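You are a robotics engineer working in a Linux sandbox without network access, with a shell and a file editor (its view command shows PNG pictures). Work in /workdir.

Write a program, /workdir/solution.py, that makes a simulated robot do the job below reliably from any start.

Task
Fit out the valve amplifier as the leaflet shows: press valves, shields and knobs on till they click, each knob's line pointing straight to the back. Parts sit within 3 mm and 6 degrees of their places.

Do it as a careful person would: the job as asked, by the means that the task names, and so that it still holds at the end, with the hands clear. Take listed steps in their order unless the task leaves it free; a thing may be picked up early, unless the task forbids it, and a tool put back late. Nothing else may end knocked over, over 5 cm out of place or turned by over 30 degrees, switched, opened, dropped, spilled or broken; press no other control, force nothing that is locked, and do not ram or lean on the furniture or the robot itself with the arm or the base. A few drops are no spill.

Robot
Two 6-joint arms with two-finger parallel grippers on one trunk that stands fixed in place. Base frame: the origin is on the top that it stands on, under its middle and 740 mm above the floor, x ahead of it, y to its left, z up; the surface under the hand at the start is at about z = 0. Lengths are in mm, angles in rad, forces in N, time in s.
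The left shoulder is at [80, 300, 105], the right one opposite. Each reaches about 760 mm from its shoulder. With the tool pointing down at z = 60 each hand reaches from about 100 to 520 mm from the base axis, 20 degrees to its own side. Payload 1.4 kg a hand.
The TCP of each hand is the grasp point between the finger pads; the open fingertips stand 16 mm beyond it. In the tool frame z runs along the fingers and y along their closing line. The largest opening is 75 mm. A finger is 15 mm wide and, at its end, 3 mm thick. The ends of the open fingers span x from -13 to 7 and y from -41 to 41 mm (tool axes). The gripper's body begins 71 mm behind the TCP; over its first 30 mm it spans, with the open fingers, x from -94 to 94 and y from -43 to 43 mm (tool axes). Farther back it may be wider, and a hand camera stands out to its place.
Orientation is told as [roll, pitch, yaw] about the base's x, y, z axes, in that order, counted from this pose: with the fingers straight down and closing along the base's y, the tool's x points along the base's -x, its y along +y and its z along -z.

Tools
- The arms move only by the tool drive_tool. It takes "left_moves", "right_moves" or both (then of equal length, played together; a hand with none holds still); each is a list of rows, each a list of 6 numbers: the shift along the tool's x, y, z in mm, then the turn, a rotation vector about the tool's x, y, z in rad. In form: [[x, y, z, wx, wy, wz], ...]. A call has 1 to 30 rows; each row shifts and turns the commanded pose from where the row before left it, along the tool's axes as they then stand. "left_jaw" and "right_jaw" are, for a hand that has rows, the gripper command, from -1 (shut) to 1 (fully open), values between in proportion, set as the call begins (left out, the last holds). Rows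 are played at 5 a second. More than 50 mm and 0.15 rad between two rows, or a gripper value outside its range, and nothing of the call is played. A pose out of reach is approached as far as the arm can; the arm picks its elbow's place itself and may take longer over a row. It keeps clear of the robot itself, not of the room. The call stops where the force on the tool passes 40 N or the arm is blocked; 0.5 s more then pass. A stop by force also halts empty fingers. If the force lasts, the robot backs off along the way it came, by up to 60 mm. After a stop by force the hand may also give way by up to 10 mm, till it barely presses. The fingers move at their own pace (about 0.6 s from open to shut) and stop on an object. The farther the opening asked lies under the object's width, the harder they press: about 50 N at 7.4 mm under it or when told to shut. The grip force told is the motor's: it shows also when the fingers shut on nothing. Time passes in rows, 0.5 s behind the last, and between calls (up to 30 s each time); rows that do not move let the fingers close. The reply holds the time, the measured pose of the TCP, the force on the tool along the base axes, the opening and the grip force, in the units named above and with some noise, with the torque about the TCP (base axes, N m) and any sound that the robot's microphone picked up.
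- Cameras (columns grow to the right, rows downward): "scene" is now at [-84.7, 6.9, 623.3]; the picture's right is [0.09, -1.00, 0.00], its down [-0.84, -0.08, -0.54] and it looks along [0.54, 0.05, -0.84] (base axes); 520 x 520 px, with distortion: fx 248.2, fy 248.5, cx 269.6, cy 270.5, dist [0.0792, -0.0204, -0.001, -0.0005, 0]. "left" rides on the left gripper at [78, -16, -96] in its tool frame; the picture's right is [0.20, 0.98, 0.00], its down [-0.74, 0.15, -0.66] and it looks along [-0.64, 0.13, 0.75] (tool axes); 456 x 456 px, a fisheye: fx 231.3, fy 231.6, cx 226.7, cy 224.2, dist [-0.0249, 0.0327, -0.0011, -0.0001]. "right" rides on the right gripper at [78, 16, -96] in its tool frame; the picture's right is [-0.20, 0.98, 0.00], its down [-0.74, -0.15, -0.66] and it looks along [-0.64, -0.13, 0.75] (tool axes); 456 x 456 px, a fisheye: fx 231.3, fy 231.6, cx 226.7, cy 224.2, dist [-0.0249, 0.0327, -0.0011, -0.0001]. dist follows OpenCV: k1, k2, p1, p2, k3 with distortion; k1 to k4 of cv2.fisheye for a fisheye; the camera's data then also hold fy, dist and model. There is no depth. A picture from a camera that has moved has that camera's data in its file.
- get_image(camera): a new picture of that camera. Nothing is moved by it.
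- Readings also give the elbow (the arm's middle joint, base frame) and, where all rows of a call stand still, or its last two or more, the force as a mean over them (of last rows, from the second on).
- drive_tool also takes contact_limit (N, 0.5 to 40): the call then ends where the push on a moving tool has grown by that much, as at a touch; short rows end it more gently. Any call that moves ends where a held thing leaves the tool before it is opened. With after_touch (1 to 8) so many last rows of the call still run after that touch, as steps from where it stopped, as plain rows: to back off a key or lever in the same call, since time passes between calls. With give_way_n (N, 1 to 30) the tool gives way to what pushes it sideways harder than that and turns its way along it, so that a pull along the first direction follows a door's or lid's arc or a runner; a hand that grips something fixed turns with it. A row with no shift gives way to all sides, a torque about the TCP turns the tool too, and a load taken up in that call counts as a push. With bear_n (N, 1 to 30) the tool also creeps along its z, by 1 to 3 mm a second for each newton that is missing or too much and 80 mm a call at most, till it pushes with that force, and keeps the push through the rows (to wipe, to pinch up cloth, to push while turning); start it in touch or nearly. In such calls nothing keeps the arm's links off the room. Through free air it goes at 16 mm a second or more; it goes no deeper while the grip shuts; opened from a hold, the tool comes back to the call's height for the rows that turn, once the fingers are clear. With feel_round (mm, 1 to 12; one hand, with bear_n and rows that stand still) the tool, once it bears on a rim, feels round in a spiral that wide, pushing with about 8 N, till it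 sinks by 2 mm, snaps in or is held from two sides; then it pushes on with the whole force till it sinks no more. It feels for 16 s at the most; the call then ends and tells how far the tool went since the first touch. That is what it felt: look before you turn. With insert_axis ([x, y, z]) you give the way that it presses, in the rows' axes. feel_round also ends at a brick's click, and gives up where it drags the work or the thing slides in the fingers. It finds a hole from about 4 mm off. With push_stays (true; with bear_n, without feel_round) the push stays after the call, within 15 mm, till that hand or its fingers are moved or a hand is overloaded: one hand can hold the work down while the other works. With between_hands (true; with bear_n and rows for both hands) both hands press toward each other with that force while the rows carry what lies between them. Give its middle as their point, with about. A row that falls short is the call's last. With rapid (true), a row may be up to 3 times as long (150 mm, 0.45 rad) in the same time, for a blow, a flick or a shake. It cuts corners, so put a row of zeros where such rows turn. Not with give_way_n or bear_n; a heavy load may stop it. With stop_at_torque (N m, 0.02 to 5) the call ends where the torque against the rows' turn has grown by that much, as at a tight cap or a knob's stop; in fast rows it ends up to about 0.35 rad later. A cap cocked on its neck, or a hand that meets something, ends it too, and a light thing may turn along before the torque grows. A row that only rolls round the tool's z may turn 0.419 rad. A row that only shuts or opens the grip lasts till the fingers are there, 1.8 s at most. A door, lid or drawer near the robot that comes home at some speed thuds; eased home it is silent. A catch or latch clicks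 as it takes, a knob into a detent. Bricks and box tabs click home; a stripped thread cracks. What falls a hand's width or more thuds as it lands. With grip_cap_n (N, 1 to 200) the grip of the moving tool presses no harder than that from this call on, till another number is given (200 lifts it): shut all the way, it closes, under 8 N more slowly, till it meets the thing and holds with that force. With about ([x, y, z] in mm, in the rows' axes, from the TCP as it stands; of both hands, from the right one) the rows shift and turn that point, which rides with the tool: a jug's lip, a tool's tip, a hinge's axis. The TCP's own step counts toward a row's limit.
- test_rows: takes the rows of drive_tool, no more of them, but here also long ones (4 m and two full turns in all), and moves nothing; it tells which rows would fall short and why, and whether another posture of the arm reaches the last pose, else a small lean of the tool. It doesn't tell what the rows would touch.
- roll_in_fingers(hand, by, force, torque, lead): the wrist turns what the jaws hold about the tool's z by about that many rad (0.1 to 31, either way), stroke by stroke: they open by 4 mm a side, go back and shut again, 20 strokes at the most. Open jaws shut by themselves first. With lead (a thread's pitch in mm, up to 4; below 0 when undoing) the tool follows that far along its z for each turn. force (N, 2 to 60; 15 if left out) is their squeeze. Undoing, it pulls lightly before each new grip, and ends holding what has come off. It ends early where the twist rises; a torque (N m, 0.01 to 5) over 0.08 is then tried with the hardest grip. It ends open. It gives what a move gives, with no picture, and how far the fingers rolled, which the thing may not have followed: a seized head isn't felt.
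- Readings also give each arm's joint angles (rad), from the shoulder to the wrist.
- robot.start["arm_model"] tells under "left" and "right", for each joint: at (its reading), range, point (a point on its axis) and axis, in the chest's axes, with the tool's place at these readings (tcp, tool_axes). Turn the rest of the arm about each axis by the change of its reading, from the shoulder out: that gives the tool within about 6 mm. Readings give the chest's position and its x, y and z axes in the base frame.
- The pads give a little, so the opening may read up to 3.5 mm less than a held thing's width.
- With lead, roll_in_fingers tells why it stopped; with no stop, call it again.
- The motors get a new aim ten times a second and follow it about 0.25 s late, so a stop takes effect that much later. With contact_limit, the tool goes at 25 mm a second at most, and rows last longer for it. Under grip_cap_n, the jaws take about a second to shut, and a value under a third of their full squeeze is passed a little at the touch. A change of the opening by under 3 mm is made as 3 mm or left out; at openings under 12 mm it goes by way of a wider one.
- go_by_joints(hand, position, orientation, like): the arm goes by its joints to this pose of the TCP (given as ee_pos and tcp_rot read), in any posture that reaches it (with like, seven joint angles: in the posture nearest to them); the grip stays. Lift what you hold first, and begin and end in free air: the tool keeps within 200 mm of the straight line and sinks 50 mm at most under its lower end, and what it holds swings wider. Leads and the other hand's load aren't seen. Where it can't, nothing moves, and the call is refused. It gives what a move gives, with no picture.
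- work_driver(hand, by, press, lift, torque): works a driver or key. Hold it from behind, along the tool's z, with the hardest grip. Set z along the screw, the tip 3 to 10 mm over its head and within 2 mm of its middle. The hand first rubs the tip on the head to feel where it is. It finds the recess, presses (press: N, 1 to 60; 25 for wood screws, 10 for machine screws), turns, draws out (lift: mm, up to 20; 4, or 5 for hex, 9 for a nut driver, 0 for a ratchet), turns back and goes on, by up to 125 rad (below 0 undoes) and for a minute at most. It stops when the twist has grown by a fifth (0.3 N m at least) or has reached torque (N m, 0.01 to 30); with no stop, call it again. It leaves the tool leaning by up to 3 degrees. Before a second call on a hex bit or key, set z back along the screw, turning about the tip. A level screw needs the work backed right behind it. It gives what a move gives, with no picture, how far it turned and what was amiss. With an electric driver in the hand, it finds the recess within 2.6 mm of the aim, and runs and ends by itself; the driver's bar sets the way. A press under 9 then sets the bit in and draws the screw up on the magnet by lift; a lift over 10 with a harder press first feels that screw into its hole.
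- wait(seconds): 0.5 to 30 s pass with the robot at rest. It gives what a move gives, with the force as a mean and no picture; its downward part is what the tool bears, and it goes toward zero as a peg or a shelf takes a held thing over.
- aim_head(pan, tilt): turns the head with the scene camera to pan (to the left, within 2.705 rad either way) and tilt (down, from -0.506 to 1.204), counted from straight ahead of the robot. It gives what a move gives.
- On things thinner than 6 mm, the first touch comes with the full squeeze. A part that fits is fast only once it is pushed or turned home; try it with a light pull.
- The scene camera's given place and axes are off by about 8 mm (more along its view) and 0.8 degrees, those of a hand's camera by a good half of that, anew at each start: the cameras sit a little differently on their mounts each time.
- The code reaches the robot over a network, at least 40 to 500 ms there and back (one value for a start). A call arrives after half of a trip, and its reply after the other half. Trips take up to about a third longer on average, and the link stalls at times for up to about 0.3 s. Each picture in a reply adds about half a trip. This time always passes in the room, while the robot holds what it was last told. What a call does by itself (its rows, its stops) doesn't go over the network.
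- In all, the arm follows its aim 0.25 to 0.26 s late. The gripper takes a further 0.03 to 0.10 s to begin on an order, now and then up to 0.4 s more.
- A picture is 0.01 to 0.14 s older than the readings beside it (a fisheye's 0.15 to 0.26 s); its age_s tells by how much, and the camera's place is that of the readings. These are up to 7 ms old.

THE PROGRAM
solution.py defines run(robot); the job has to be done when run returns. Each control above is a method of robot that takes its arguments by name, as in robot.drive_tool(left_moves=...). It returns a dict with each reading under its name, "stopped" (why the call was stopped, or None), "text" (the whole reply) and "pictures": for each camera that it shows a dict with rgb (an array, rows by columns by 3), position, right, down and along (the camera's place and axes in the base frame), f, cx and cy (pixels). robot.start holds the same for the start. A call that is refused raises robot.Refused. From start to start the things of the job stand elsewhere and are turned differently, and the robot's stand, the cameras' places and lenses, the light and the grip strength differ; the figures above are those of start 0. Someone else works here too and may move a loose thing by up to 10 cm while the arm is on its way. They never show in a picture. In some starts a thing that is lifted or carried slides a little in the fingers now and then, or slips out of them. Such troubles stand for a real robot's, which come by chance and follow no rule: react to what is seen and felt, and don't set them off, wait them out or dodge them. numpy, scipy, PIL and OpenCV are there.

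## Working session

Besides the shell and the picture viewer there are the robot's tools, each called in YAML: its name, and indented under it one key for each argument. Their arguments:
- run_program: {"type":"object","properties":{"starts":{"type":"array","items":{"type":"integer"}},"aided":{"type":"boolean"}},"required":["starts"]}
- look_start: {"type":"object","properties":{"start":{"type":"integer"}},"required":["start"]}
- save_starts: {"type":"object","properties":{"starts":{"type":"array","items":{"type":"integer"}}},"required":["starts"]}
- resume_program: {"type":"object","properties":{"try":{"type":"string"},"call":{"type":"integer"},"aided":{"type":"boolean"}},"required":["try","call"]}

Start 0 reads:
time_s: 0.0
left_ee_pos: [393.8, 294.5, 120.9]
left_tcp_rot: [-0.012, 0.016, 0.004]
left_ft_force: [-1.0, 0.3, 0.1]
left_torque: [-0.04, -0.02, -0.02]
left_width: 75.1
left_gripper_force: 0.0
left_joint angles: [0.009, 0.429, 0.0, 1.321, 1.407, 1.559, 0.012]
left_elbow: [189.9, 298.9, 345.0]
right_ee_pos: [398.0, -294.9, 125.0]
right_tcp_rot: [0.012, 0.01, 0.005]
right_ft_force: [0.0, 0.1, 0.2]
right_torque: [0.02, -0.04, 0.03]
right_width: 75.1
right_gripper_force: 0.0
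right_joint angles: [0.009, 0.442, 0.0, 1.285, 1.424, 1.559, 0.003]
right_elbow: [193.1, -299.0, 343.9]
chest position: [0.0, -0.0, 105.2]
chest axes: [[1.0, 0.0, 0.0], [0.0, 1.0, 0.0], [0.0, 0.0, 1.0]]
head pan, tilt: [0.091, 0.997]
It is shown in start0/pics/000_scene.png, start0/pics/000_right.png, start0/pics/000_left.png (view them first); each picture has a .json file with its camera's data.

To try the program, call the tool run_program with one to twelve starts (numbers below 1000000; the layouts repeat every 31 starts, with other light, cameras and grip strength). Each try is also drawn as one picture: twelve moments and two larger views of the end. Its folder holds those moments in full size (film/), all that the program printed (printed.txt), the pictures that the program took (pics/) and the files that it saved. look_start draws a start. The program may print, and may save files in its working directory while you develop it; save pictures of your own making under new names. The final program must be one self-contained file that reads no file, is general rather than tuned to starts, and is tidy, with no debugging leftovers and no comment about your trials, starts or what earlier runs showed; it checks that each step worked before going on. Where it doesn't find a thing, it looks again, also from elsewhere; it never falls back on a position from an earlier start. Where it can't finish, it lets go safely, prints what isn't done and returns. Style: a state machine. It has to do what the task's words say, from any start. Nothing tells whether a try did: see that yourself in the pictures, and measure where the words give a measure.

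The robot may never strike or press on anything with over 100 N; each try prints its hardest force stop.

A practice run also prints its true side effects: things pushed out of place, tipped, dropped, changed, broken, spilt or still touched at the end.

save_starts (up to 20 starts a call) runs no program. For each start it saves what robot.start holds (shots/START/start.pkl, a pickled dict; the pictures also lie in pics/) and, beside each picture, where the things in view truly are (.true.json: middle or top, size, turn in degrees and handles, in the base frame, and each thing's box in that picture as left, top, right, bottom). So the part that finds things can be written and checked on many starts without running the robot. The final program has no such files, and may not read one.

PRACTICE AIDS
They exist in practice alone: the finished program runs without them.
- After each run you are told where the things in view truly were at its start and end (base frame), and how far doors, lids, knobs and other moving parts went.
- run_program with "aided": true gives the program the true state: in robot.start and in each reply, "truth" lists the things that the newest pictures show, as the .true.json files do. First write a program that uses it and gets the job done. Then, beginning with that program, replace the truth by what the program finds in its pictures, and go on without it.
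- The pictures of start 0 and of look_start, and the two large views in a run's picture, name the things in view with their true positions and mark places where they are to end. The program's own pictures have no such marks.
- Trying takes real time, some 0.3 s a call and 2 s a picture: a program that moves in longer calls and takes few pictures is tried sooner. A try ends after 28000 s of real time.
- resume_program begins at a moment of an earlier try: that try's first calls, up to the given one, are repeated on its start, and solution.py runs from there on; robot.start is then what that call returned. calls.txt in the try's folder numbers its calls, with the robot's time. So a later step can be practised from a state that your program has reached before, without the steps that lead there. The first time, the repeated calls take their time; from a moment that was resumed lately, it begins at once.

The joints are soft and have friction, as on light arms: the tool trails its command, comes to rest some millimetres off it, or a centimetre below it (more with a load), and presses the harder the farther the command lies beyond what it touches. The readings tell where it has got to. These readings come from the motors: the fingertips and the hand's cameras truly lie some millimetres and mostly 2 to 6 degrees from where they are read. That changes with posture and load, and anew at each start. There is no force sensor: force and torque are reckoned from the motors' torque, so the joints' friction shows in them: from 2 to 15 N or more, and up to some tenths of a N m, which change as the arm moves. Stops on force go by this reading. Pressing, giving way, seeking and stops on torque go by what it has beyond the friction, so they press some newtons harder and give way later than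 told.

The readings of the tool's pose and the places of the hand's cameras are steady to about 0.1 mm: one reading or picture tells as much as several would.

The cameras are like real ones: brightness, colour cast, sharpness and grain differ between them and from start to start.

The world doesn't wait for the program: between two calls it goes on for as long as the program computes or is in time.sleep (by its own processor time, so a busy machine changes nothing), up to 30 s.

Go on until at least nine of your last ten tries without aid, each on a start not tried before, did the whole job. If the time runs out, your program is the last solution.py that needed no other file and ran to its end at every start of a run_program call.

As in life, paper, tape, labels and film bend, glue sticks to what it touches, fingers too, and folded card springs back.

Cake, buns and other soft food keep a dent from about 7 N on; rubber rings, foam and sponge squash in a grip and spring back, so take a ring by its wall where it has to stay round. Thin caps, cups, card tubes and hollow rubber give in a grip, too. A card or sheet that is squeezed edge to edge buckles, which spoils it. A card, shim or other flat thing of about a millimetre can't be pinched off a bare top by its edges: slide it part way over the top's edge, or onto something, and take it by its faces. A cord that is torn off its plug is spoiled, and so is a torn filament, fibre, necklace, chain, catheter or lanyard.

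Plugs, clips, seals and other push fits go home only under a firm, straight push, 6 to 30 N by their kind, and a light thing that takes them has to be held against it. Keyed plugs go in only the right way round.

```bash
cd /workdir; ls -laR . | head -60; cat start0/pics/*.json; nproc; free -g; python3 -c "import cv2, numpy, scipy; print(cv2.__version__, numpy.__version__, scipy.__version__)"; python3 --version
```

```text
.:
total 16
drwxr-xr-x  4 agent agent 4096 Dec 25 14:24 .
drwxr-xr-x 22 root  root  4096 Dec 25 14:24 ..
drwxr-xr-x  2 agent agent 4096 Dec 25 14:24 pics
drwxr-xr-x  3 agent agent 4096 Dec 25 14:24 start0

./pics:
total 8
drwxr-xr-x 2 agent agent 4096 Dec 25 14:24 .
drwxr-xr-x 4 agent agent 4096 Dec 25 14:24 ..

./start0:
total 12
drwxr-xr-x 3 agent agent 4096 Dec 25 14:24 .
drwxr-xr-x 4 agent agent 4096 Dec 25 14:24 ..
drwxr-xr-x 2 agent agent 4096 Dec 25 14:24 pics

./start0/pics:
total 1076
drwxr-xr-x 2 agent agent   4096 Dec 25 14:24 .
drwxr-xr-x 3 agent agent   4096 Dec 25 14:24 ..
-rw-r--r-- 1 agent agent    272 Jan  1  1970 000_left.json
-rw-r--r-- 1 agent agent 312287 Jan  1  1970 000_left.png
-rw-r--r-- 1 agent agent    274 Jan  1  1970 000_right.json
-rw-r--r-- 1 agent agent 295733 Jan  1  1970 000_right.png
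-rw-r--r-- 1 agent agent    271 Jan  1  1970 000_scene.json
-rw-r--r-- 1 agent agent 463011 Jan  1  1970 000_scene.png
{"position": [317.2, 280.5, 218.7], "right": [-0.2073, 0.9783, -0.0084], "down": [0.7481, 0.1641, 0.643], "along": [0.6303, 0.1269, -0.7658], "f": 231.3, "cx": 226.7, "cy": 224.2, "fy": 231.6, "dist": [-0.0249, 0.0327, -0.0011, -0.0001], "model": "fisheye", "age_s": 0.16}{"position": [320.6, -280.2, 222.0], "right": [0.1961, 0.9805, 0.0092], "down": [0.7462, -0.1554, 0.6472], "along": [0.636, -0.1201, -0.7622], "f": 231.3, "cx": 226.7, "cy": 224.2, "fy": 231.6, "dist": [-0.0249, 0.0327, -0.0011, -0.0001], "model": "fisheye", "age_s": 0.218}{"position": [-84.7, 6.9, 623.3], "right": [0.0909, -0.9959, 0.0], "down": [-0.8361, -0.0763, -0.5432], "along": [0.541, 0.0494, -0.8396], "f": 248.2, "cx": 269.6, "cy": 270.5, "fy": 248.5, "dist": [0.0792, -0.0204, -0.001, -0.0005, 0], "model": "radial", "age_s": 0.039}2
               total        used        free      shared  buff/cache   available
Mem:               3           0           3           0           0           3
Swap:              0           0           0
4.12.0 2.3.5 1.16.1
Python 3.13.15
```

View /workdir/start0/pics/000_scene.png

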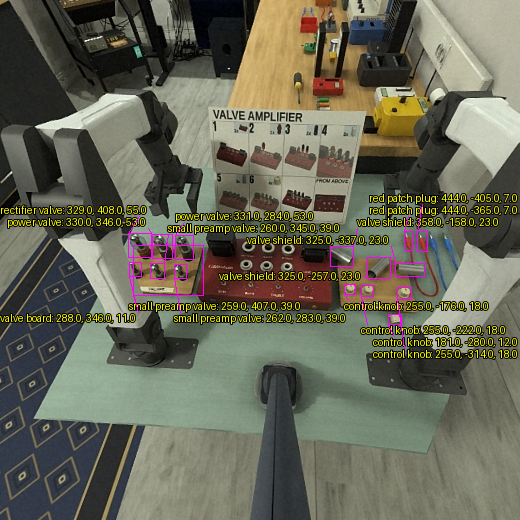

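View /workdir/start0/pics/000_left.png

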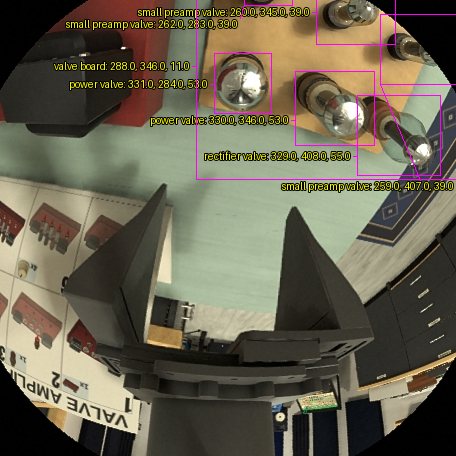

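View /workdir/start0/pics/000_right.png

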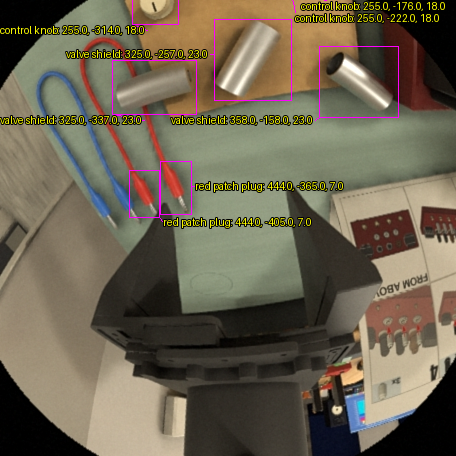

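save_starts:
  starts: [0,1,2,3,4,5,6,7,8,9,10,11,12,13,14,15,16,17,18,19]

```text
shots/0: start.pkl, pics/000_scene.true.json, pics/000_right.true.json, pics/000_left.true.json
shots/1: start.pkl, pics/000_scene.true.json, pics/000_right.true.json, pics/000_left.true.json
shots/2: start.pkl, pics/000_scene.true.json, pics/000_right.true.json, pics/000_left.true.json
shots/3: start.pkl, pics/000_scene.true.json, pics/000_right.true.json, pics/000_left.true.json
shots/4: start.pkl, pics/000_scene.true.json, pics/000_right.true.json, pics/000_left.true.json
shots/5: start.pkl, pics/000_scene.true.json, pics/000_right.true.json, pics/000_left.true.json
shots/6: start.pkl, pics/000_scene.true.json, pics/000_right.true.json, pics/000_left.true.json
shots/7: start.pkl, pics/000_scene.true.json, pics/000_right.true.json, pics/000_left.true.json
shots/8: start.pkl, pics/000_scene.true.json, pics/000_right.true.json, pics/000_left.true.json
shots/9: start.pkl, pics/000_scene.true.json, pics/000_right.true.json, pics/000_left.true.json
shots/10: start.pkl, pics/000_scene.true.json, pics/000_right.true.json, pics/000_left.true.json
shots/11: start.pkl, pics/000_scene.true.json, pics/000_right.true.json, pics/000_left.true.json
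shots/12: start.pkl, pics/000_scene.true.json, pics/000_right.true.json, pics/000_left.true.json
shots/13: start.pkl, pics/000_scene.true.json, pics/000_right.true.json, pics/000_left.true.json
shots/14: start.pkl, pics/000_scene.true.json, pics/000_right.true.json, pics/000_left.true.json
shots/15: start.pkl, pics/000_scene.true.json, pics/000_right.true.json, pics/000_left.true.json
shots/16: start.pkl, pics/000_scene.true.json, pics/000_right.true.json, pics/000_left.true.json
shots/17: start.pkl, pics/000_scene.true.json, pics/000_right.true.json, pics/000_left.true.json
shots/18: start.pkl, pics/000_scene.true.json, pics/000_right.true.json, pics/000_left.true.json
shots/19: start.pkl, pics/000_scene.true.json, pics/000_right.true.json, pics/000_left.true.json
```

```bash
cd /workdir; ls -R shots | head -40; cat shots/0/pics/*scene.true.json
```

```text
shots:
0
1
10
11
12
13
14
15
16
17
18
19
2
3
4
5
6
7
8
9

shots/0:
pics
start.pkl

shots/0/pics:
000_left.json
000_left.png
000_left.true.json
000_right.json
000_right.png
000_right.true.json
000_scene.json
000_scene.png
000_scene.true.json

shots/1:
pics
start.pkl
{"time_s": 0.0, "things": [{"name": "small preamp valve", "centre": [259.0, 407.0, 39.0], "size": [21.0, 21.0, 58.0], "yaw": -89.0, "tilt": 0, "foot_top_z": [10.0, 68.0], "box": [129, 262, 141, 276]}, {"name": "small preamp valve", "centre": [260.0, 345.0, 39.0], "size": [21.0, 21.0, 58.0], "yaw": -89.0, "tilt": 0, "foot_top_z": [10.0, 68.0], "box": [150, 263, 164, 278]}, {"name": "small preamp valve", "centre": [262.0, 283.0, 39.0], "size": [21.0, 21.0, 58.0], "yaw": -89.0, "tilt": 0, "foot_top_z": [10.0, 68.0], "box": [174, 264, 186, 278]}, {"name": "valve shield", "centre": [358.0, -158.0, 23.0], "size": [28.0, 28.0, 62.0], "yaw": 143.0, "tilt": 90, "foot_top_z":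 [9.0, 37.0], "box": [330, 246, 353, 266]}, {"name": "valve shield", "centre": [325.0, -257.0, 23.0], "size": [28.0, 28.0, 62.0], "yaw": -138.0, "tilt": 90, "foot_top_z": [9.0, 37.0], "box": [367, 257, 390, 278]}, {"name": "valve shield", "centre": [325.0, -337.0, 23.0], "size": [28.0, 28.0, 62.0], "yaw": -178.0, "tilt": 90, "foot_top_z": [9.0, 37.0], "box": [395, 263, 424, 276]}, {"name": "power valve", "centre": [330.0, 346.0, 53.0], "size": [32.0, 32.0, 85.0], "yaw": -89.0, "tilt": 0, "foot_top_z": [10.0, 95.0], "box": [152, 234, 172, 258]}, {"name": "power valve", "centre": [331.0, 284.0, 53.0], "size": [32.0, 32.0, 85.0], "yaw": -89.0, "tilt": 0, "foot_top_z": [10.0, 95.0], "box": [175, 235, 193, 259]}, {"name": "rectifier valve", "centre": [329.0, 408.0, 55.0], "size": [38.0, 38.0, 89.0], "yaw": -89.0, "tilt": 0, "foot_top_z": [10.0, 99.0], "box": [128, 233, 151, 257]}, {"name": "control knob", "centre": [255.0, -176.0, 18.0], "size": [27.0, 27.0, 18.0], "yaw": -90.0, "tilt": 0, "foot_top_z": [9.0, 27.0], "box": [344, 284, 355, 294]}, {"name": "control knob", "centre": [255.0, -222.0, 18.0], "size": [27.0, 27.0, 18.0], "yaw": -90.0, "tilt": 0, "foot_top_z": [9.0, 27.0], "box": [361, 285, 373, 296]}, {"name": "control knob", "centre": [181.0, -280.0, 12.0], "size": [27.0, 27.0, 18.0], "yaw": -76.0, "tilt": 98, "foot_top_z": [-7.0, 30.0], "box": [388, 314, 401, 324]}, {"name": "control knob", "centre": [255.0, -314.0, 18.0], "size": [27.0, 27.0, 18.0], "yaw": -90.0, "tilt": 0, "foot_top_z": [9.0, 27.0], "box": [397, 287, 411, 299]}, {"name": "red patch plug", "centre": [444.0, -365.0, 7.0], "size": [14.0, 14.0, 72.0], "yaw": -90.0, "tilt": 90, "foot_top_z": [0.0, 14.0], "box": [404, 231, 412, 250]}, {"name": "valve board", "centre": [288.0, 346.0, 11.0], "size": [190.0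, 160.0, 21.0], "yaw": -89.0, "tilt": 0, "foot_top_z": [0.0, 21.0], "box": [133, 245, 203, 295]}, {"name": "red patch plug", "centre": [444.0, -405.0, 7.0], "size": [14.0, 14.0, 72.0], "yaw": -90.0, "tilt": 90, "foot_top_z": [0.0, 14.0], "box": [417, 231, 427, 251]}]}
```

```bash
cd /workdir; python3 -c "
import pickle,json
d=pickle.load(open('shots/0/start.pkl','rb'))
for k,v in d.items():
    if k=='pictures':
        for c,p in v.items(): print(c,{a:(b.shape if hasattr(b,'shape') and a=='rgb' else b) for a,b in p.items()})
    else: print(k,v)
"
python3 -c "
from PIL import Image
im=Image.open('shots/0/pics/000_scene.png')
im.crop((100,90,460,340)).resize((1440,1000),Image.LANCZOS).save('/tmp/a.png')
"

```

```text
stopped None
text time_s: 0.0
left_ee_pos: [393.8, 294.5, 120.9]
left_tcp_rot: [-0.012, 0.016, 0.004]
left_ft_force: [-1.0, 0.3, 0.1]
left_torque: [-0.04, -0.02, -0.02]
left_width: 75.1
left_gripper_force: 0.0
left_joint angles: [0.009, 0.429, 0.0, 1.321, 1.407, 1.559, 0.012]
left_elbow: [189.9, 298.9, 345.0]
right_ee_pos: [398.0, -294.9, 125.0]
right_tcp_rot: [0.012, 0.01, 0.005]
right_ft_force: [0.0, 0.1, 0.2]
right_torque: [0.02, -0.04, 0.03]
right_width: 75.1
right_gripper_force: 0.0
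right_joint angles: [0.009, 0.442, 0.0, 1.285, 1.424, 1.559, 0.003]
right_elbow: [193.1, -299.0, 343.9]
chest position: [0.0, -0.0, 105.2]
chest axes: [[1.0, 0.0, 0.0], [0.0, 1.0, 0.0], [0.0, 0.0, 1.0]]
head pan, tilt: [0.091, 0.997]
time_s 0.0
left_ee_pos [393.8, 294.5, 120.9]
left_tcp_rot [-0.012, 0.016, 0.004]
left_ft_force [-1.0, 0.3, 0.1]
left_torque [-0.04, -0.02, -0.02]
left_width 75.1
left_gripper_force 0.0
left_joint angles [0.009, 0.429, 0.0, 1.321, 1.407, 1.559, 0.012]
left_elbow [189.9, 298.9, 345.0]
right_ee_pos [398.0, -294.9, 125.0]
right_tcp_rot [0.012, 0.01, 0.005]
right_ft_force [0.0, 0.1, 0.2]
right_torque [0.02, -0.04, 0.03]
right_width 75.1
right_gripper_force 0.0
right_joint angles [0.009, 0.442, 0.0, 1.285, 1.424, 1.559, 0.003]
right_elbow [193.1, -299.0, 343.9]
chest position [0.0, -0.0, 105.2]
chest axes [[1.0, 0.0, 0.0], [0.0, 1.0, 0.0], [0.0, 0.0, 1.0]]
head pan, tilt [0.091, 0.997]
scene {'position': array([-84.7,   6.9, 623.3]), 'right': array([ 0.0909, -0.9959,  0.    ]), 'down': array([-0.8361, -0.0763, -0.5432]), 'along': array([ 0.541 ,  0.0494, -0.8396]), 'f': 248.2, 'cx': 269.6, 'cy': 270.5, 'fy': 248.5, 'dist': array([ 0.0792, -0.0204, -0.001 , -0.0005,  0.    ]), 'model': 'radial', 'age_s': 0.039, 'rgb': (520, 520, 3)}
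right {'position': array([ 320.6, -280.2,  222. ]), 'right': array([0.1961, 0.9805, 0.0092]), 'down': array([ 0.7462, -0.1554,  0.6472]), 'along': array([ 0.636 , -0.1201, -0.7622]), 'f': 231.3, 'cx': 226.7, 'cy': 224.2, 'fy': 231.6, 'dist': array([-0.0249,  0.0327, -0.0011, -0.0001]), 'model': 'fisheye', 'age_s': 0.218, 'rgb': (456, 456, 3)}
left {'position': array([317.2, 280.5, 218.7]), 'right': array([-0.2073,  0.9783, -0.0084]), 'down': array([0.7481, 0.1641, 0.643 ]), 'along': array([ 0.6303,  0.1269, -0.7658]), 'f': 231.3, 'cx': 226.7, 'cy': 224.2, 'fy': 231.6, 'dist': array([-0.0249,  0.0327, -0.0011, -0.0001]), 'model': 'fisheye', 'age_s': 0.16, 'rgb': (456, 456, 3)}
arm_model {'left': {'at': [0.00873, 0.42935, 0.0, 1.32087, 1.40726, 1.55893, 0.01239], 'range': [[-2.58309, 3.01942], [-1.53589, 2.05949], [0.0, 0.0], [0.03491, 3.05433], [-1.53589, 1.53589], [0.03491, 3.10669], [-2.05949, 2.05949]], 'point': [[60.0, 300.0, -40.9], [80.0, 299.8, 0.0], [80.0, 299.8, 0.0], [189.9, 298.8, 240.1], [441.7, 296.6, 255.4], [480.0, 296.3, 180.8], [439.9, 296.2, 146.1]], 'axis': [[0.0, 0.0, -1.0], [0.0088, 1.0, 0.0], [0.0, 0.0, 0.0], [0.0088, 1.0, 0.0], [0.0088, 1.0, 0.0], [0.9998, -0.0088, -0.0158], [0.0159, 0.0117, 0.9998]], 'slides': [False, False, False, False, False, False, False], 'tcp': [393.8, 294.6, 15.8], 'tool_axes': [[-0.9999, -0.0036, 0.016], [-0.0038, 0.9999, -0.0116], [-0.0159, -0.0117, -0.9998]]}, 'right': {'at': [0.00925, 0.44209, 0.0, 1.28474, 1.42506, 1.55875, 0.00314], 'range': [[-2.58309, 3.01942], [-1.53589, 2.05949], [0.0, 0.0], [0.03491, 3.05433], [-1.53589, 1.53589], [0.03491, 3.10669], [-2.05949, 2.05949]], 'point': [[60.0, -300.0, -40.9], [80.0, -299.8, 0.0], [80.0, -299.8, 0.0], [193.0, -298.8, 238.6], [444.3, -296.5, 259.9], [483.0, -296.1, 185.5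], [443.2, -296.1, 150.6]], 'axis': [[0.0, 0.0, 1.0], [-0.0092, 1.0, 0.0], [0.0, 0.0, 0.0], [-0.0092, 1.0, 0.0], [-0.0092, 1.0, 0.0], [-0.9999, -0.0092, 0.0102], [-0.0103, 0.0119, -0.9999]], 'slides': [False, False, False, False, False, False, False], 'tcp': [397.8, -294.8, 20.0], 'tool_axes': [[-0.9999, -0.006, 0.0102], [-0.0059, 0.9999, 0.012], [-0.0103, 0.0119, -0.9999]]}}
```

View /tmp/a.png

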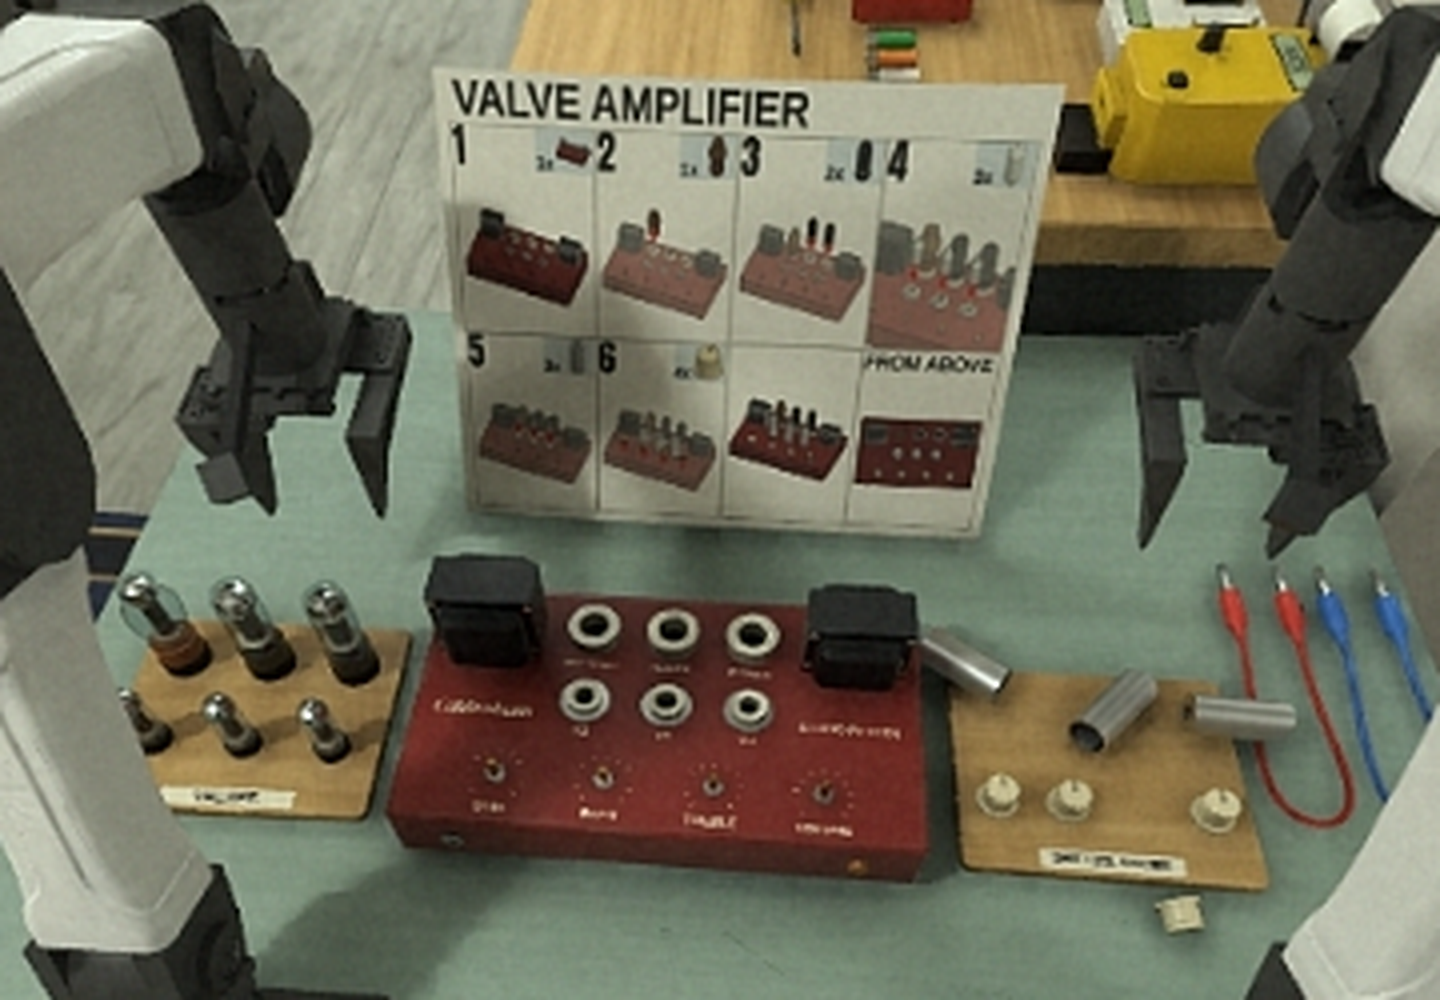

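save_starts:
  starts: [20,21,22,23,24,25,26,27,28,29,30]

```text
shots/20: start.pkl, pics/000_scene.true.json, pics/000_right.true.json, pics/000_left.true.json
shots/21: start.pkl, pics/000_scene.true.json, pics/000_right.true.json, pics/000_left.true.json
shots/22: start.pkl, pics/000_scene.true.json, pics/000_right.true.json, pics/000_left.true.json
shots/23: start.pkl, pics/000_scene.true.json, pics/000_right.true.json, pics/000_left.true.json
shots/24: start.pkl, pics/000_scene.true.json, pics/000_right.true.json, pics/000_left.true.json
shots/25: start.pkl, pics/000_scene.true.json, pics/000_right.true.json, pics/000_left.true.json
shots/26: start.pkl, pics/000_scene.true.json, pics/000_right.true.json, pics/000_left.true.json
shots/27: start.pkl, pics/000_scene.true.json, pics/000_right.true.json, pics/000_left.true.json
shots/28: start.pkl, pics/000_scene.true.json, pics/000_right.true.json, pics/000_left.true.json
shots/29: start.pkl, pics/000_scene.true.json, pics/000_right.true.json, pics/000_left.true.json
shots/30: start.pkl, pics/000_scene.true.json, pics/000_right.true.json, pics/000_left.true.json
```

```bash
cd /workdir; cat > mont.py <<'E'
import sys
from PIL import Image, ImageDraw
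def mont(files,out,crop=None,scale=2,cols=2,labels=None):
    ims=[]
    for i,f in enumerate(files):
        im=Image.open(f).convert('RGB')
        if crop: im=im.crop(crop)
        im=im.resize((int(im.width*scale),int(im.height*scale)),Image.LANCZOS)
        ImageDraw.Draw(im).text((3,3),labels[i] if labels else f[-28:],fill=(255,255,0))
        ims.append(im)
    w,h=ims[0].size
    rows=(len(ims)+cols-1)//cols
    M=Image.new('RGB',(w*cols,h*rows))
    for i,im in enumerate(ims): M.paste(im,((i%cols)*w,(i//cols)*h))
    M.save(out)
E
python3 -c "
from mont import *
mont([f'shots/{i}/pics/000_scene.png' for i in range(1,13)],'/tmp/a.png',crop=(70,80,470,360),scale=1.5,cols=3)
"

```

```text
(no output)
```

View /tmp/a.png

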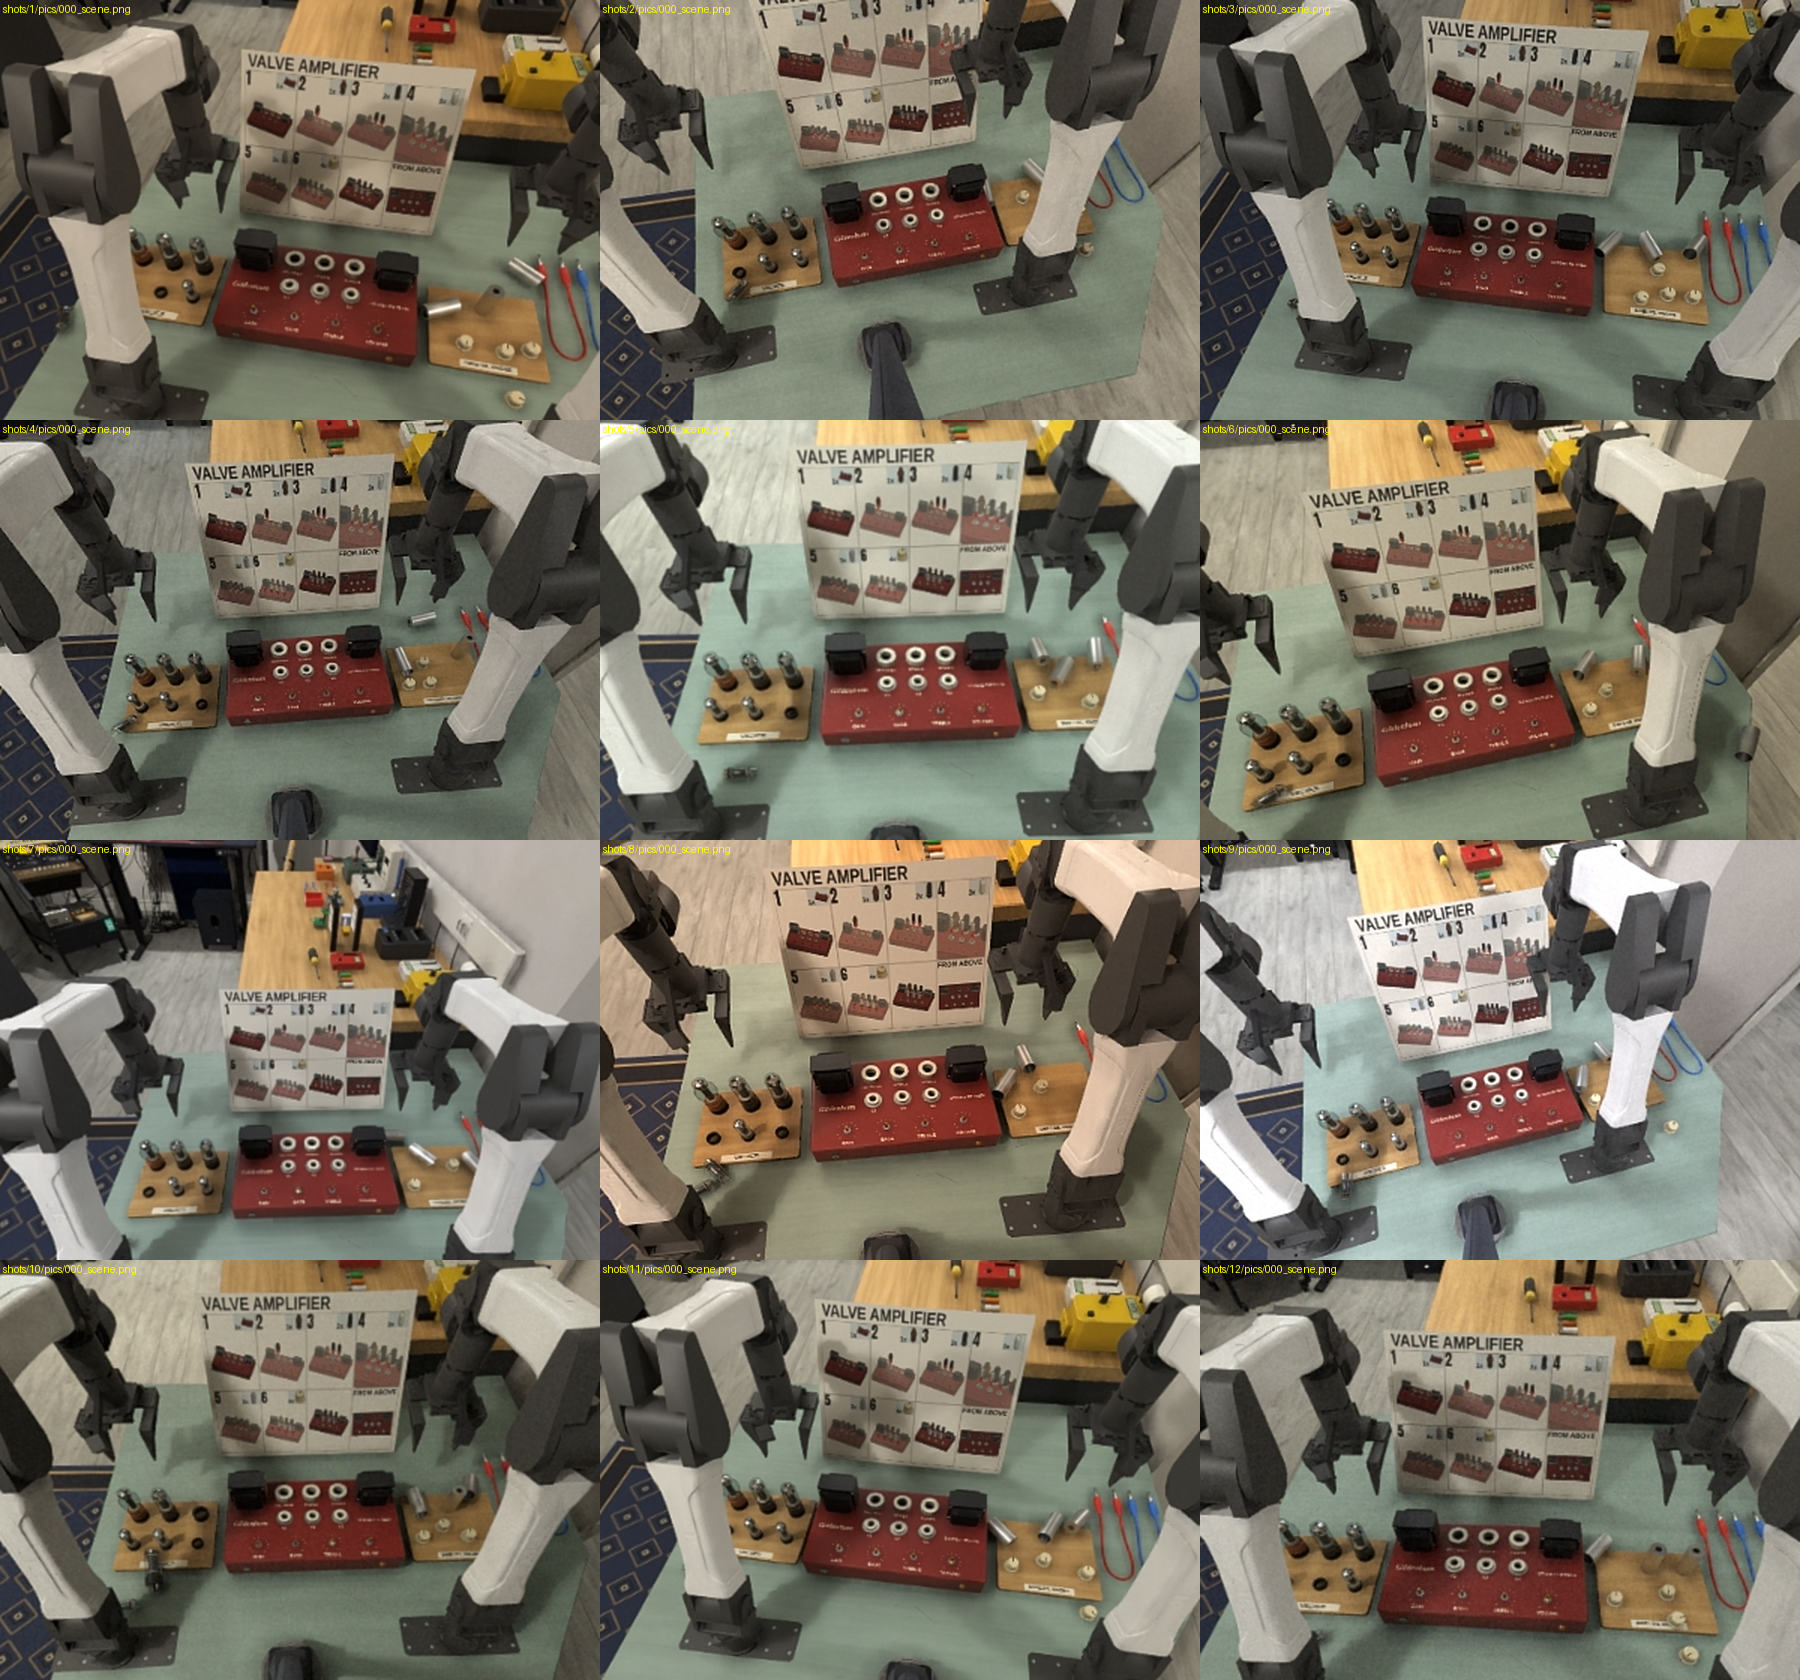

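```bash
cd /workdir; cat > lst.py <<'E'
import json,sys
short={'small preamp valve':'pre','valve shield':'shd','power valve':'pow','rectifier valve':'rec','control knob':'knb','valve board':'VB'}
names=set()
for i in range(31):
    T={}
    for c in ['scene','left','right']:
        for t in json.load(open(f'shots/{i}/pics/000_{c}.true.json'))['things']:
            T[(t['name'],tuple(t['centre']))]=t
            names.add(t['name'])
    s=f'{i}: '
    cnt={}
    for k in sorted(T):
        t=T[k]
        if t['name'] in short:
            cnt[short[t['name']]]=cnt.get(short[t['name']],0)+1
            if t['tilt']!=0 or t['name']=='valve board' or (t['name']=='valve shield'):
                s+=f"{short[t['name']]}({t['centre'][0]:.0f},{t['centre'][1]:.0f},{t['centre'][2]:.0f} y{t['yaw']:.0f} t{t['tilt']}) "
    print(s,''.join(f'{k}{v}' for k,v in cnt.items()))
print(names)
E
python3 lst.py
```

```text
0: knb(181,-280,12 y-76 t98) VB(288,346,11 y-89 t0) shd(325,-337,23 y-178 t90) shd(325,-257,23 y-138 t90) shd(358,-158,23 y143 t90)  knb4pow2rec1pre3VB1shd3
1: pre(176,492,10 y-69 t91) pre(194,372,16 y179 t112) VB(285,345,11 y-90 t0) shd(308,-168,23 y128 t90) shd(327,-245,40 y-90 t0) shd(424,-330,14 y140 t90)  knb4pow2rec1pre3VB1shd3
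2: pre(173,257,19 y44 t91) VB(239,193,11 y-90 t0) shd(286,-467,23 y-126 t90) shd(294,-288,14 y84 t90) shd(317,-406,23 y108 t89)  knb4pow2rec1pre3VB1shd3
3: pre(142,427,10 y1 t91) VB(285,345,11 y-90 t0) shd(354,-155,23 y-126 t90) shd(358,-239,23 y111 t89) shd(369,-328,22 y-50 t106)  knb4pow2rec1pre3VB1shd3
4: knb(197,-399,15 y61 t33) pre(210,329,19 y40 t91) VB(276,242,11 y-91 t0) shd(312,-273,23 y-171 t90) shd(327,-407,40 y-90 t0) shd(440,-351,14 y-170 t90)  knb4pow2rec1pre3VB1shd3
5: pre(147,256,10 y0 t91) VB(285,245,11 y-90 t0) shd(320,-329,23 y-40 t90) shd(359,-407,23 y-37 t90) shd(373,-300,22 y-3 t75)  knb3pow2rec1pre3VB1shd3
6: pre(215,293,19 y25 t91) VB(285,245,11 y-90 t0) shd(122,-520,14 y-134 t90) shd(339,-411,23 y62 t89) shd(354,-303,23 y42 t91)  knb4pow2rec1pre3VB1shd3
7: VB(285,245,11 y-90 t0) shd(301,-426,23 y20 t90) shd(331,-314,23 y40 t90) shd(398,-257,14 y-6 t90)  knb3pow2rec1pre2VB1shd3
8: pre(157,316,10 y32 t91) pre(190,292,15 y131 t77) VB(285,245,11 y-90 t0) shd(277,-432,23 y50 t90) shd(317,-262,23 y158 t90) shd(377,-318,21 y-2 t103)  knb3pow2rec1pre3VB1shd3
9: pre(143,251,16 y-140 t110) VB(235,195,11 y-90 t0) shd(260,-319,23 y-30 t90) shd(287,-471,23 y32 t90) shd(323,-402,21 y1 t76)  knb3pow2rec1pre3VB1shd3
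10: pow(199,257,22 y-173 t78) pre(131,302,10 y-169 t91) VB(285,245,11 y-90 t0) shd(327,-345,40 y-90 t0) shd(335,-278,23 y-84 t90) shd(374,-398,21 y-58 t104)  knb3pow2rec1pre3VB1shd3
11: pre(176,425,10 y-173 t91) VB(288,338,11 y-91 t0) shd(326,-156,23 y128 t89) shd(349,-254,23 y-116 t91) shd(373,-310,21 y-57 t76)  knb4pow2rec1pre3VB1shd3
12: pre(150,324,10 y-129 t91) VB(285,345,11 y-90 t0) shd(327,-307,40 y-90 t0) shd(327,-245,40 y-90 t0) shd(357,-152,23 y52 t90)  knb4pow2rec1pre3VB1shd3
13: VB(279,339,11 y-88 t0) shd(327,-307,40 y-90 t0) shd(327,-245,40 y-90 t0) shd(327,-183,40 y-90 t0)  knb4pow2rec1pre2VB1shd3
14: VB(285,245,11 y-90 t0) shd(321,-334,23 y47 t90) shd(327,-283,40 y-90 t0) shd(350,-390,23 y-75 t90)  knb3pow2rec1pre3VB1shd3
15: knb(197,-365,15 y-146 t34) VB(285,295,11 y-90 t0) shd(327,-357,40 y-90 t0) shd(354,-292,23 y-44 t90) shd(412,-364,14 y-2 t90)  knb4pow2rec1pre2VB1shd3
16: VB(286,288,11 y-91 t0) shd(329,-385,23 y177 t90) shd(355,-334,23 y68 t90) shd(375,-194,18 y63 t99)  knb4pow2rec1pre3VB1shd3
17: pre(156,221,10 y48 t91) pre(163,331,10 y14 t89) VB(281,247,11 y-92 t0) shd(246,-268,23 y-44 t91) shd(312,-263,23 y13 t89) shd(327,-345,40 y-90 t0)  knb3pow2rec1pre3VB1shd3
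18: VB(285,245,11 y-90 t0) shd(327,-345,40 y-90 t0) shd(336,-385,23 y126 t90) shd(391,-239,14 y-100 t90)  knb4pow2rec1pre3VB1shd3
19: VB(285,245,11 y-90 t0) shd(227,-455,14 y-87 t90) shd(327,-345,40 y-90 t0) shd(358,-431,23 y21 t91)  knb3pow2rec1pre3VB1shd3
20: pre(222,398,19 y4 t89) VB(284,344,11 y-94 t0) shd(313,-169,23 y154 t91) shd(327,-245,40 y-90 t0) shd(334,-290,23 y147 t90)  knb4pow2rec1pre3VB1shd3
21: VB(285,345,11 y-90 t0) shd(345,-165,23 y77 t90) shd(348,-308,23 y-29 t90) shd(360,-230,23 y45 t90)  knb4pow2rec1pre3VB1shd3
22: knb(195,-273,14 y-31 t28) VB(286,340,11 y-93 t0) shd(327,-307,40 y-90 t0) shd(327,-245,40 y-90 t0) shd(327,-183,40 y-90 t0)  knb4pow2rec1pre3VB1shd3
23: pre(148,200,10 y-137 t91) VB(285,245,11 y-90 t0) shd(203,-457,14 y-116 t90) shd(293,-426,23 y62 t90) shd(327,-301,23 y-67 t90)  knb4pow2rec1pre3VB1shd3
24: VB(285,345,11 y-90 t0) shd(334,-329,23 y148 t91) shd(349,-270,23 y121 t89) shd(352,-165,23 y130 t89)  knb4pow2rec1pre2VB1shd3
25: VB(285,345,11 y-90 t0) shd(176,-344,14 y-167 t90) shd(320,-256,23 y65 t90) shd(324,-169,23 y-82 t90)  knb4pow2rec1pre2VB1shd3
26: pre(130,284,10 y153 t91) VB(235,195,11 y-90 t0) shd(251,-476,23 y18 t90) shd(252,-306,23 y5 t90) shd(431,-337,14 y-3 t90)  knb4pow2rec1pre3VB1shd3
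27: VB(280,249,11 y-90 t0) shd(307,-428,23 y-168 t90) shd(327,-345,40 y-90 t0) shd(345,-291,23 y96 t90)  knb3pow2rec1pre3VB1shd3
28: knb(195,-325,14 y-92 t27) shd(327,-183,40 y-90 t0) shd(350,-252,23 y-34 t90) shd(450,-304,14 y-171 t90)  knb4pow2rec1pre3shd3
29: pre(155,247,10 y-126 t89) VB(285,245,11 y-90 t0) shd(327,-407,40 y-90 t0) shd(340,-298,23 y113 t90) shd(379,-395,20 y-2 t78)  knb4pow2rec1pre3VB1shd3
30: VB(281,249,11 y-95 t0) shd(299,-272,23 y156 t91) shd(343,-389,23 y56 t91) shd(365,-304,23 y-125 t89)  knb3pow2rec1pre2VB1shd3
{'knob board', 'red patch plug', 'small preamp valve', 'power valve', 'valve shield', 'valve board', 'blue patch lead', 'rectifier valve', 'amplifier leaflet', 'control knob', 'red patch lead'}
```

look_start:
  start: 10

```text
time_s: 0.0
left_ee_pos: [397.0, 294.3, 119.4]
left_tcp_rot: [-0.009, 0.003, 0.005]
left_ft_force: [0.0, 0.1, -0.1]
left_torque: [-0.02, 0.0, -0.04]
left_width: 74.9
left_gripper_force: 0.2
left_joint angles: [0.01, 0.431, 0.0, 1.321, 1.393, 1.562, 0.016]
left_elbow: [189.9, 299.1, 345.1]
right_ee_pos: [398.3, -293.8, 126.1]
right_tcp_rot: [0.014, 0.005, -0.004]
right_ft_force: [-0.3, 1.1, -0.9]
right_torque: [-0.01, 0.01, 0.03]
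right_width: 74.9
right_gripper_force: 0.0
right_joint angles: [0.01, 0.438, 0.0, 1.285, 1.424, 1.557, 0.014]
right_elbow: [192.0, -298.9, 344.0]
chest position: [0.0, 0.0, 105.0]
chest axes: [[1.0, 0.0, 0.0], [0.0, 1.0, 0.0], [0.0, 0.0, 1.0]]
head pan, tilt: [-0.045, 1.068]
pictures: runs/003_start10/pics/000_scene.png, runs/003_start10/pics/000_right.png, runs/003_start10/pics/000_left.png
```

View /workdir/runs/003_start10/pics/000_scene.png

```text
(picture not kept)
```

```bash
cd /workdir; python3 - <<'E'
import json
for i in [0,10,12,13,22,28]:
    T={}
    for c in ['scene','left','right']:
        for t in json.load(open(f'shots/{i}/pics/000_{c}.true.json'))['things']:
            T[(t['name'],tuple(t['centre']))]=t
    print(i)
    for k in sorted(T):
        t=dict(T[k]); t.pop('box')
        if i in(10,22) or t['name'] in ('control knob','knob board','amplifier leaflet'): print('  ',*t.values())
E
python3 -c "
from mont import *
mont([f'shots/{i}/pics/000_right.png' for i in [12,13,22,28]]+[f'shots/{i}/pics/000_left.png' for i in [12,13]],'/tmp/a.png',crop=(0,0,456,300),scale=1.6,cols=2)
"
```

```text
0Traceback (most recent call last):
  File "<stdin>", line 9, in <module>
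KeyError: 'box'
```

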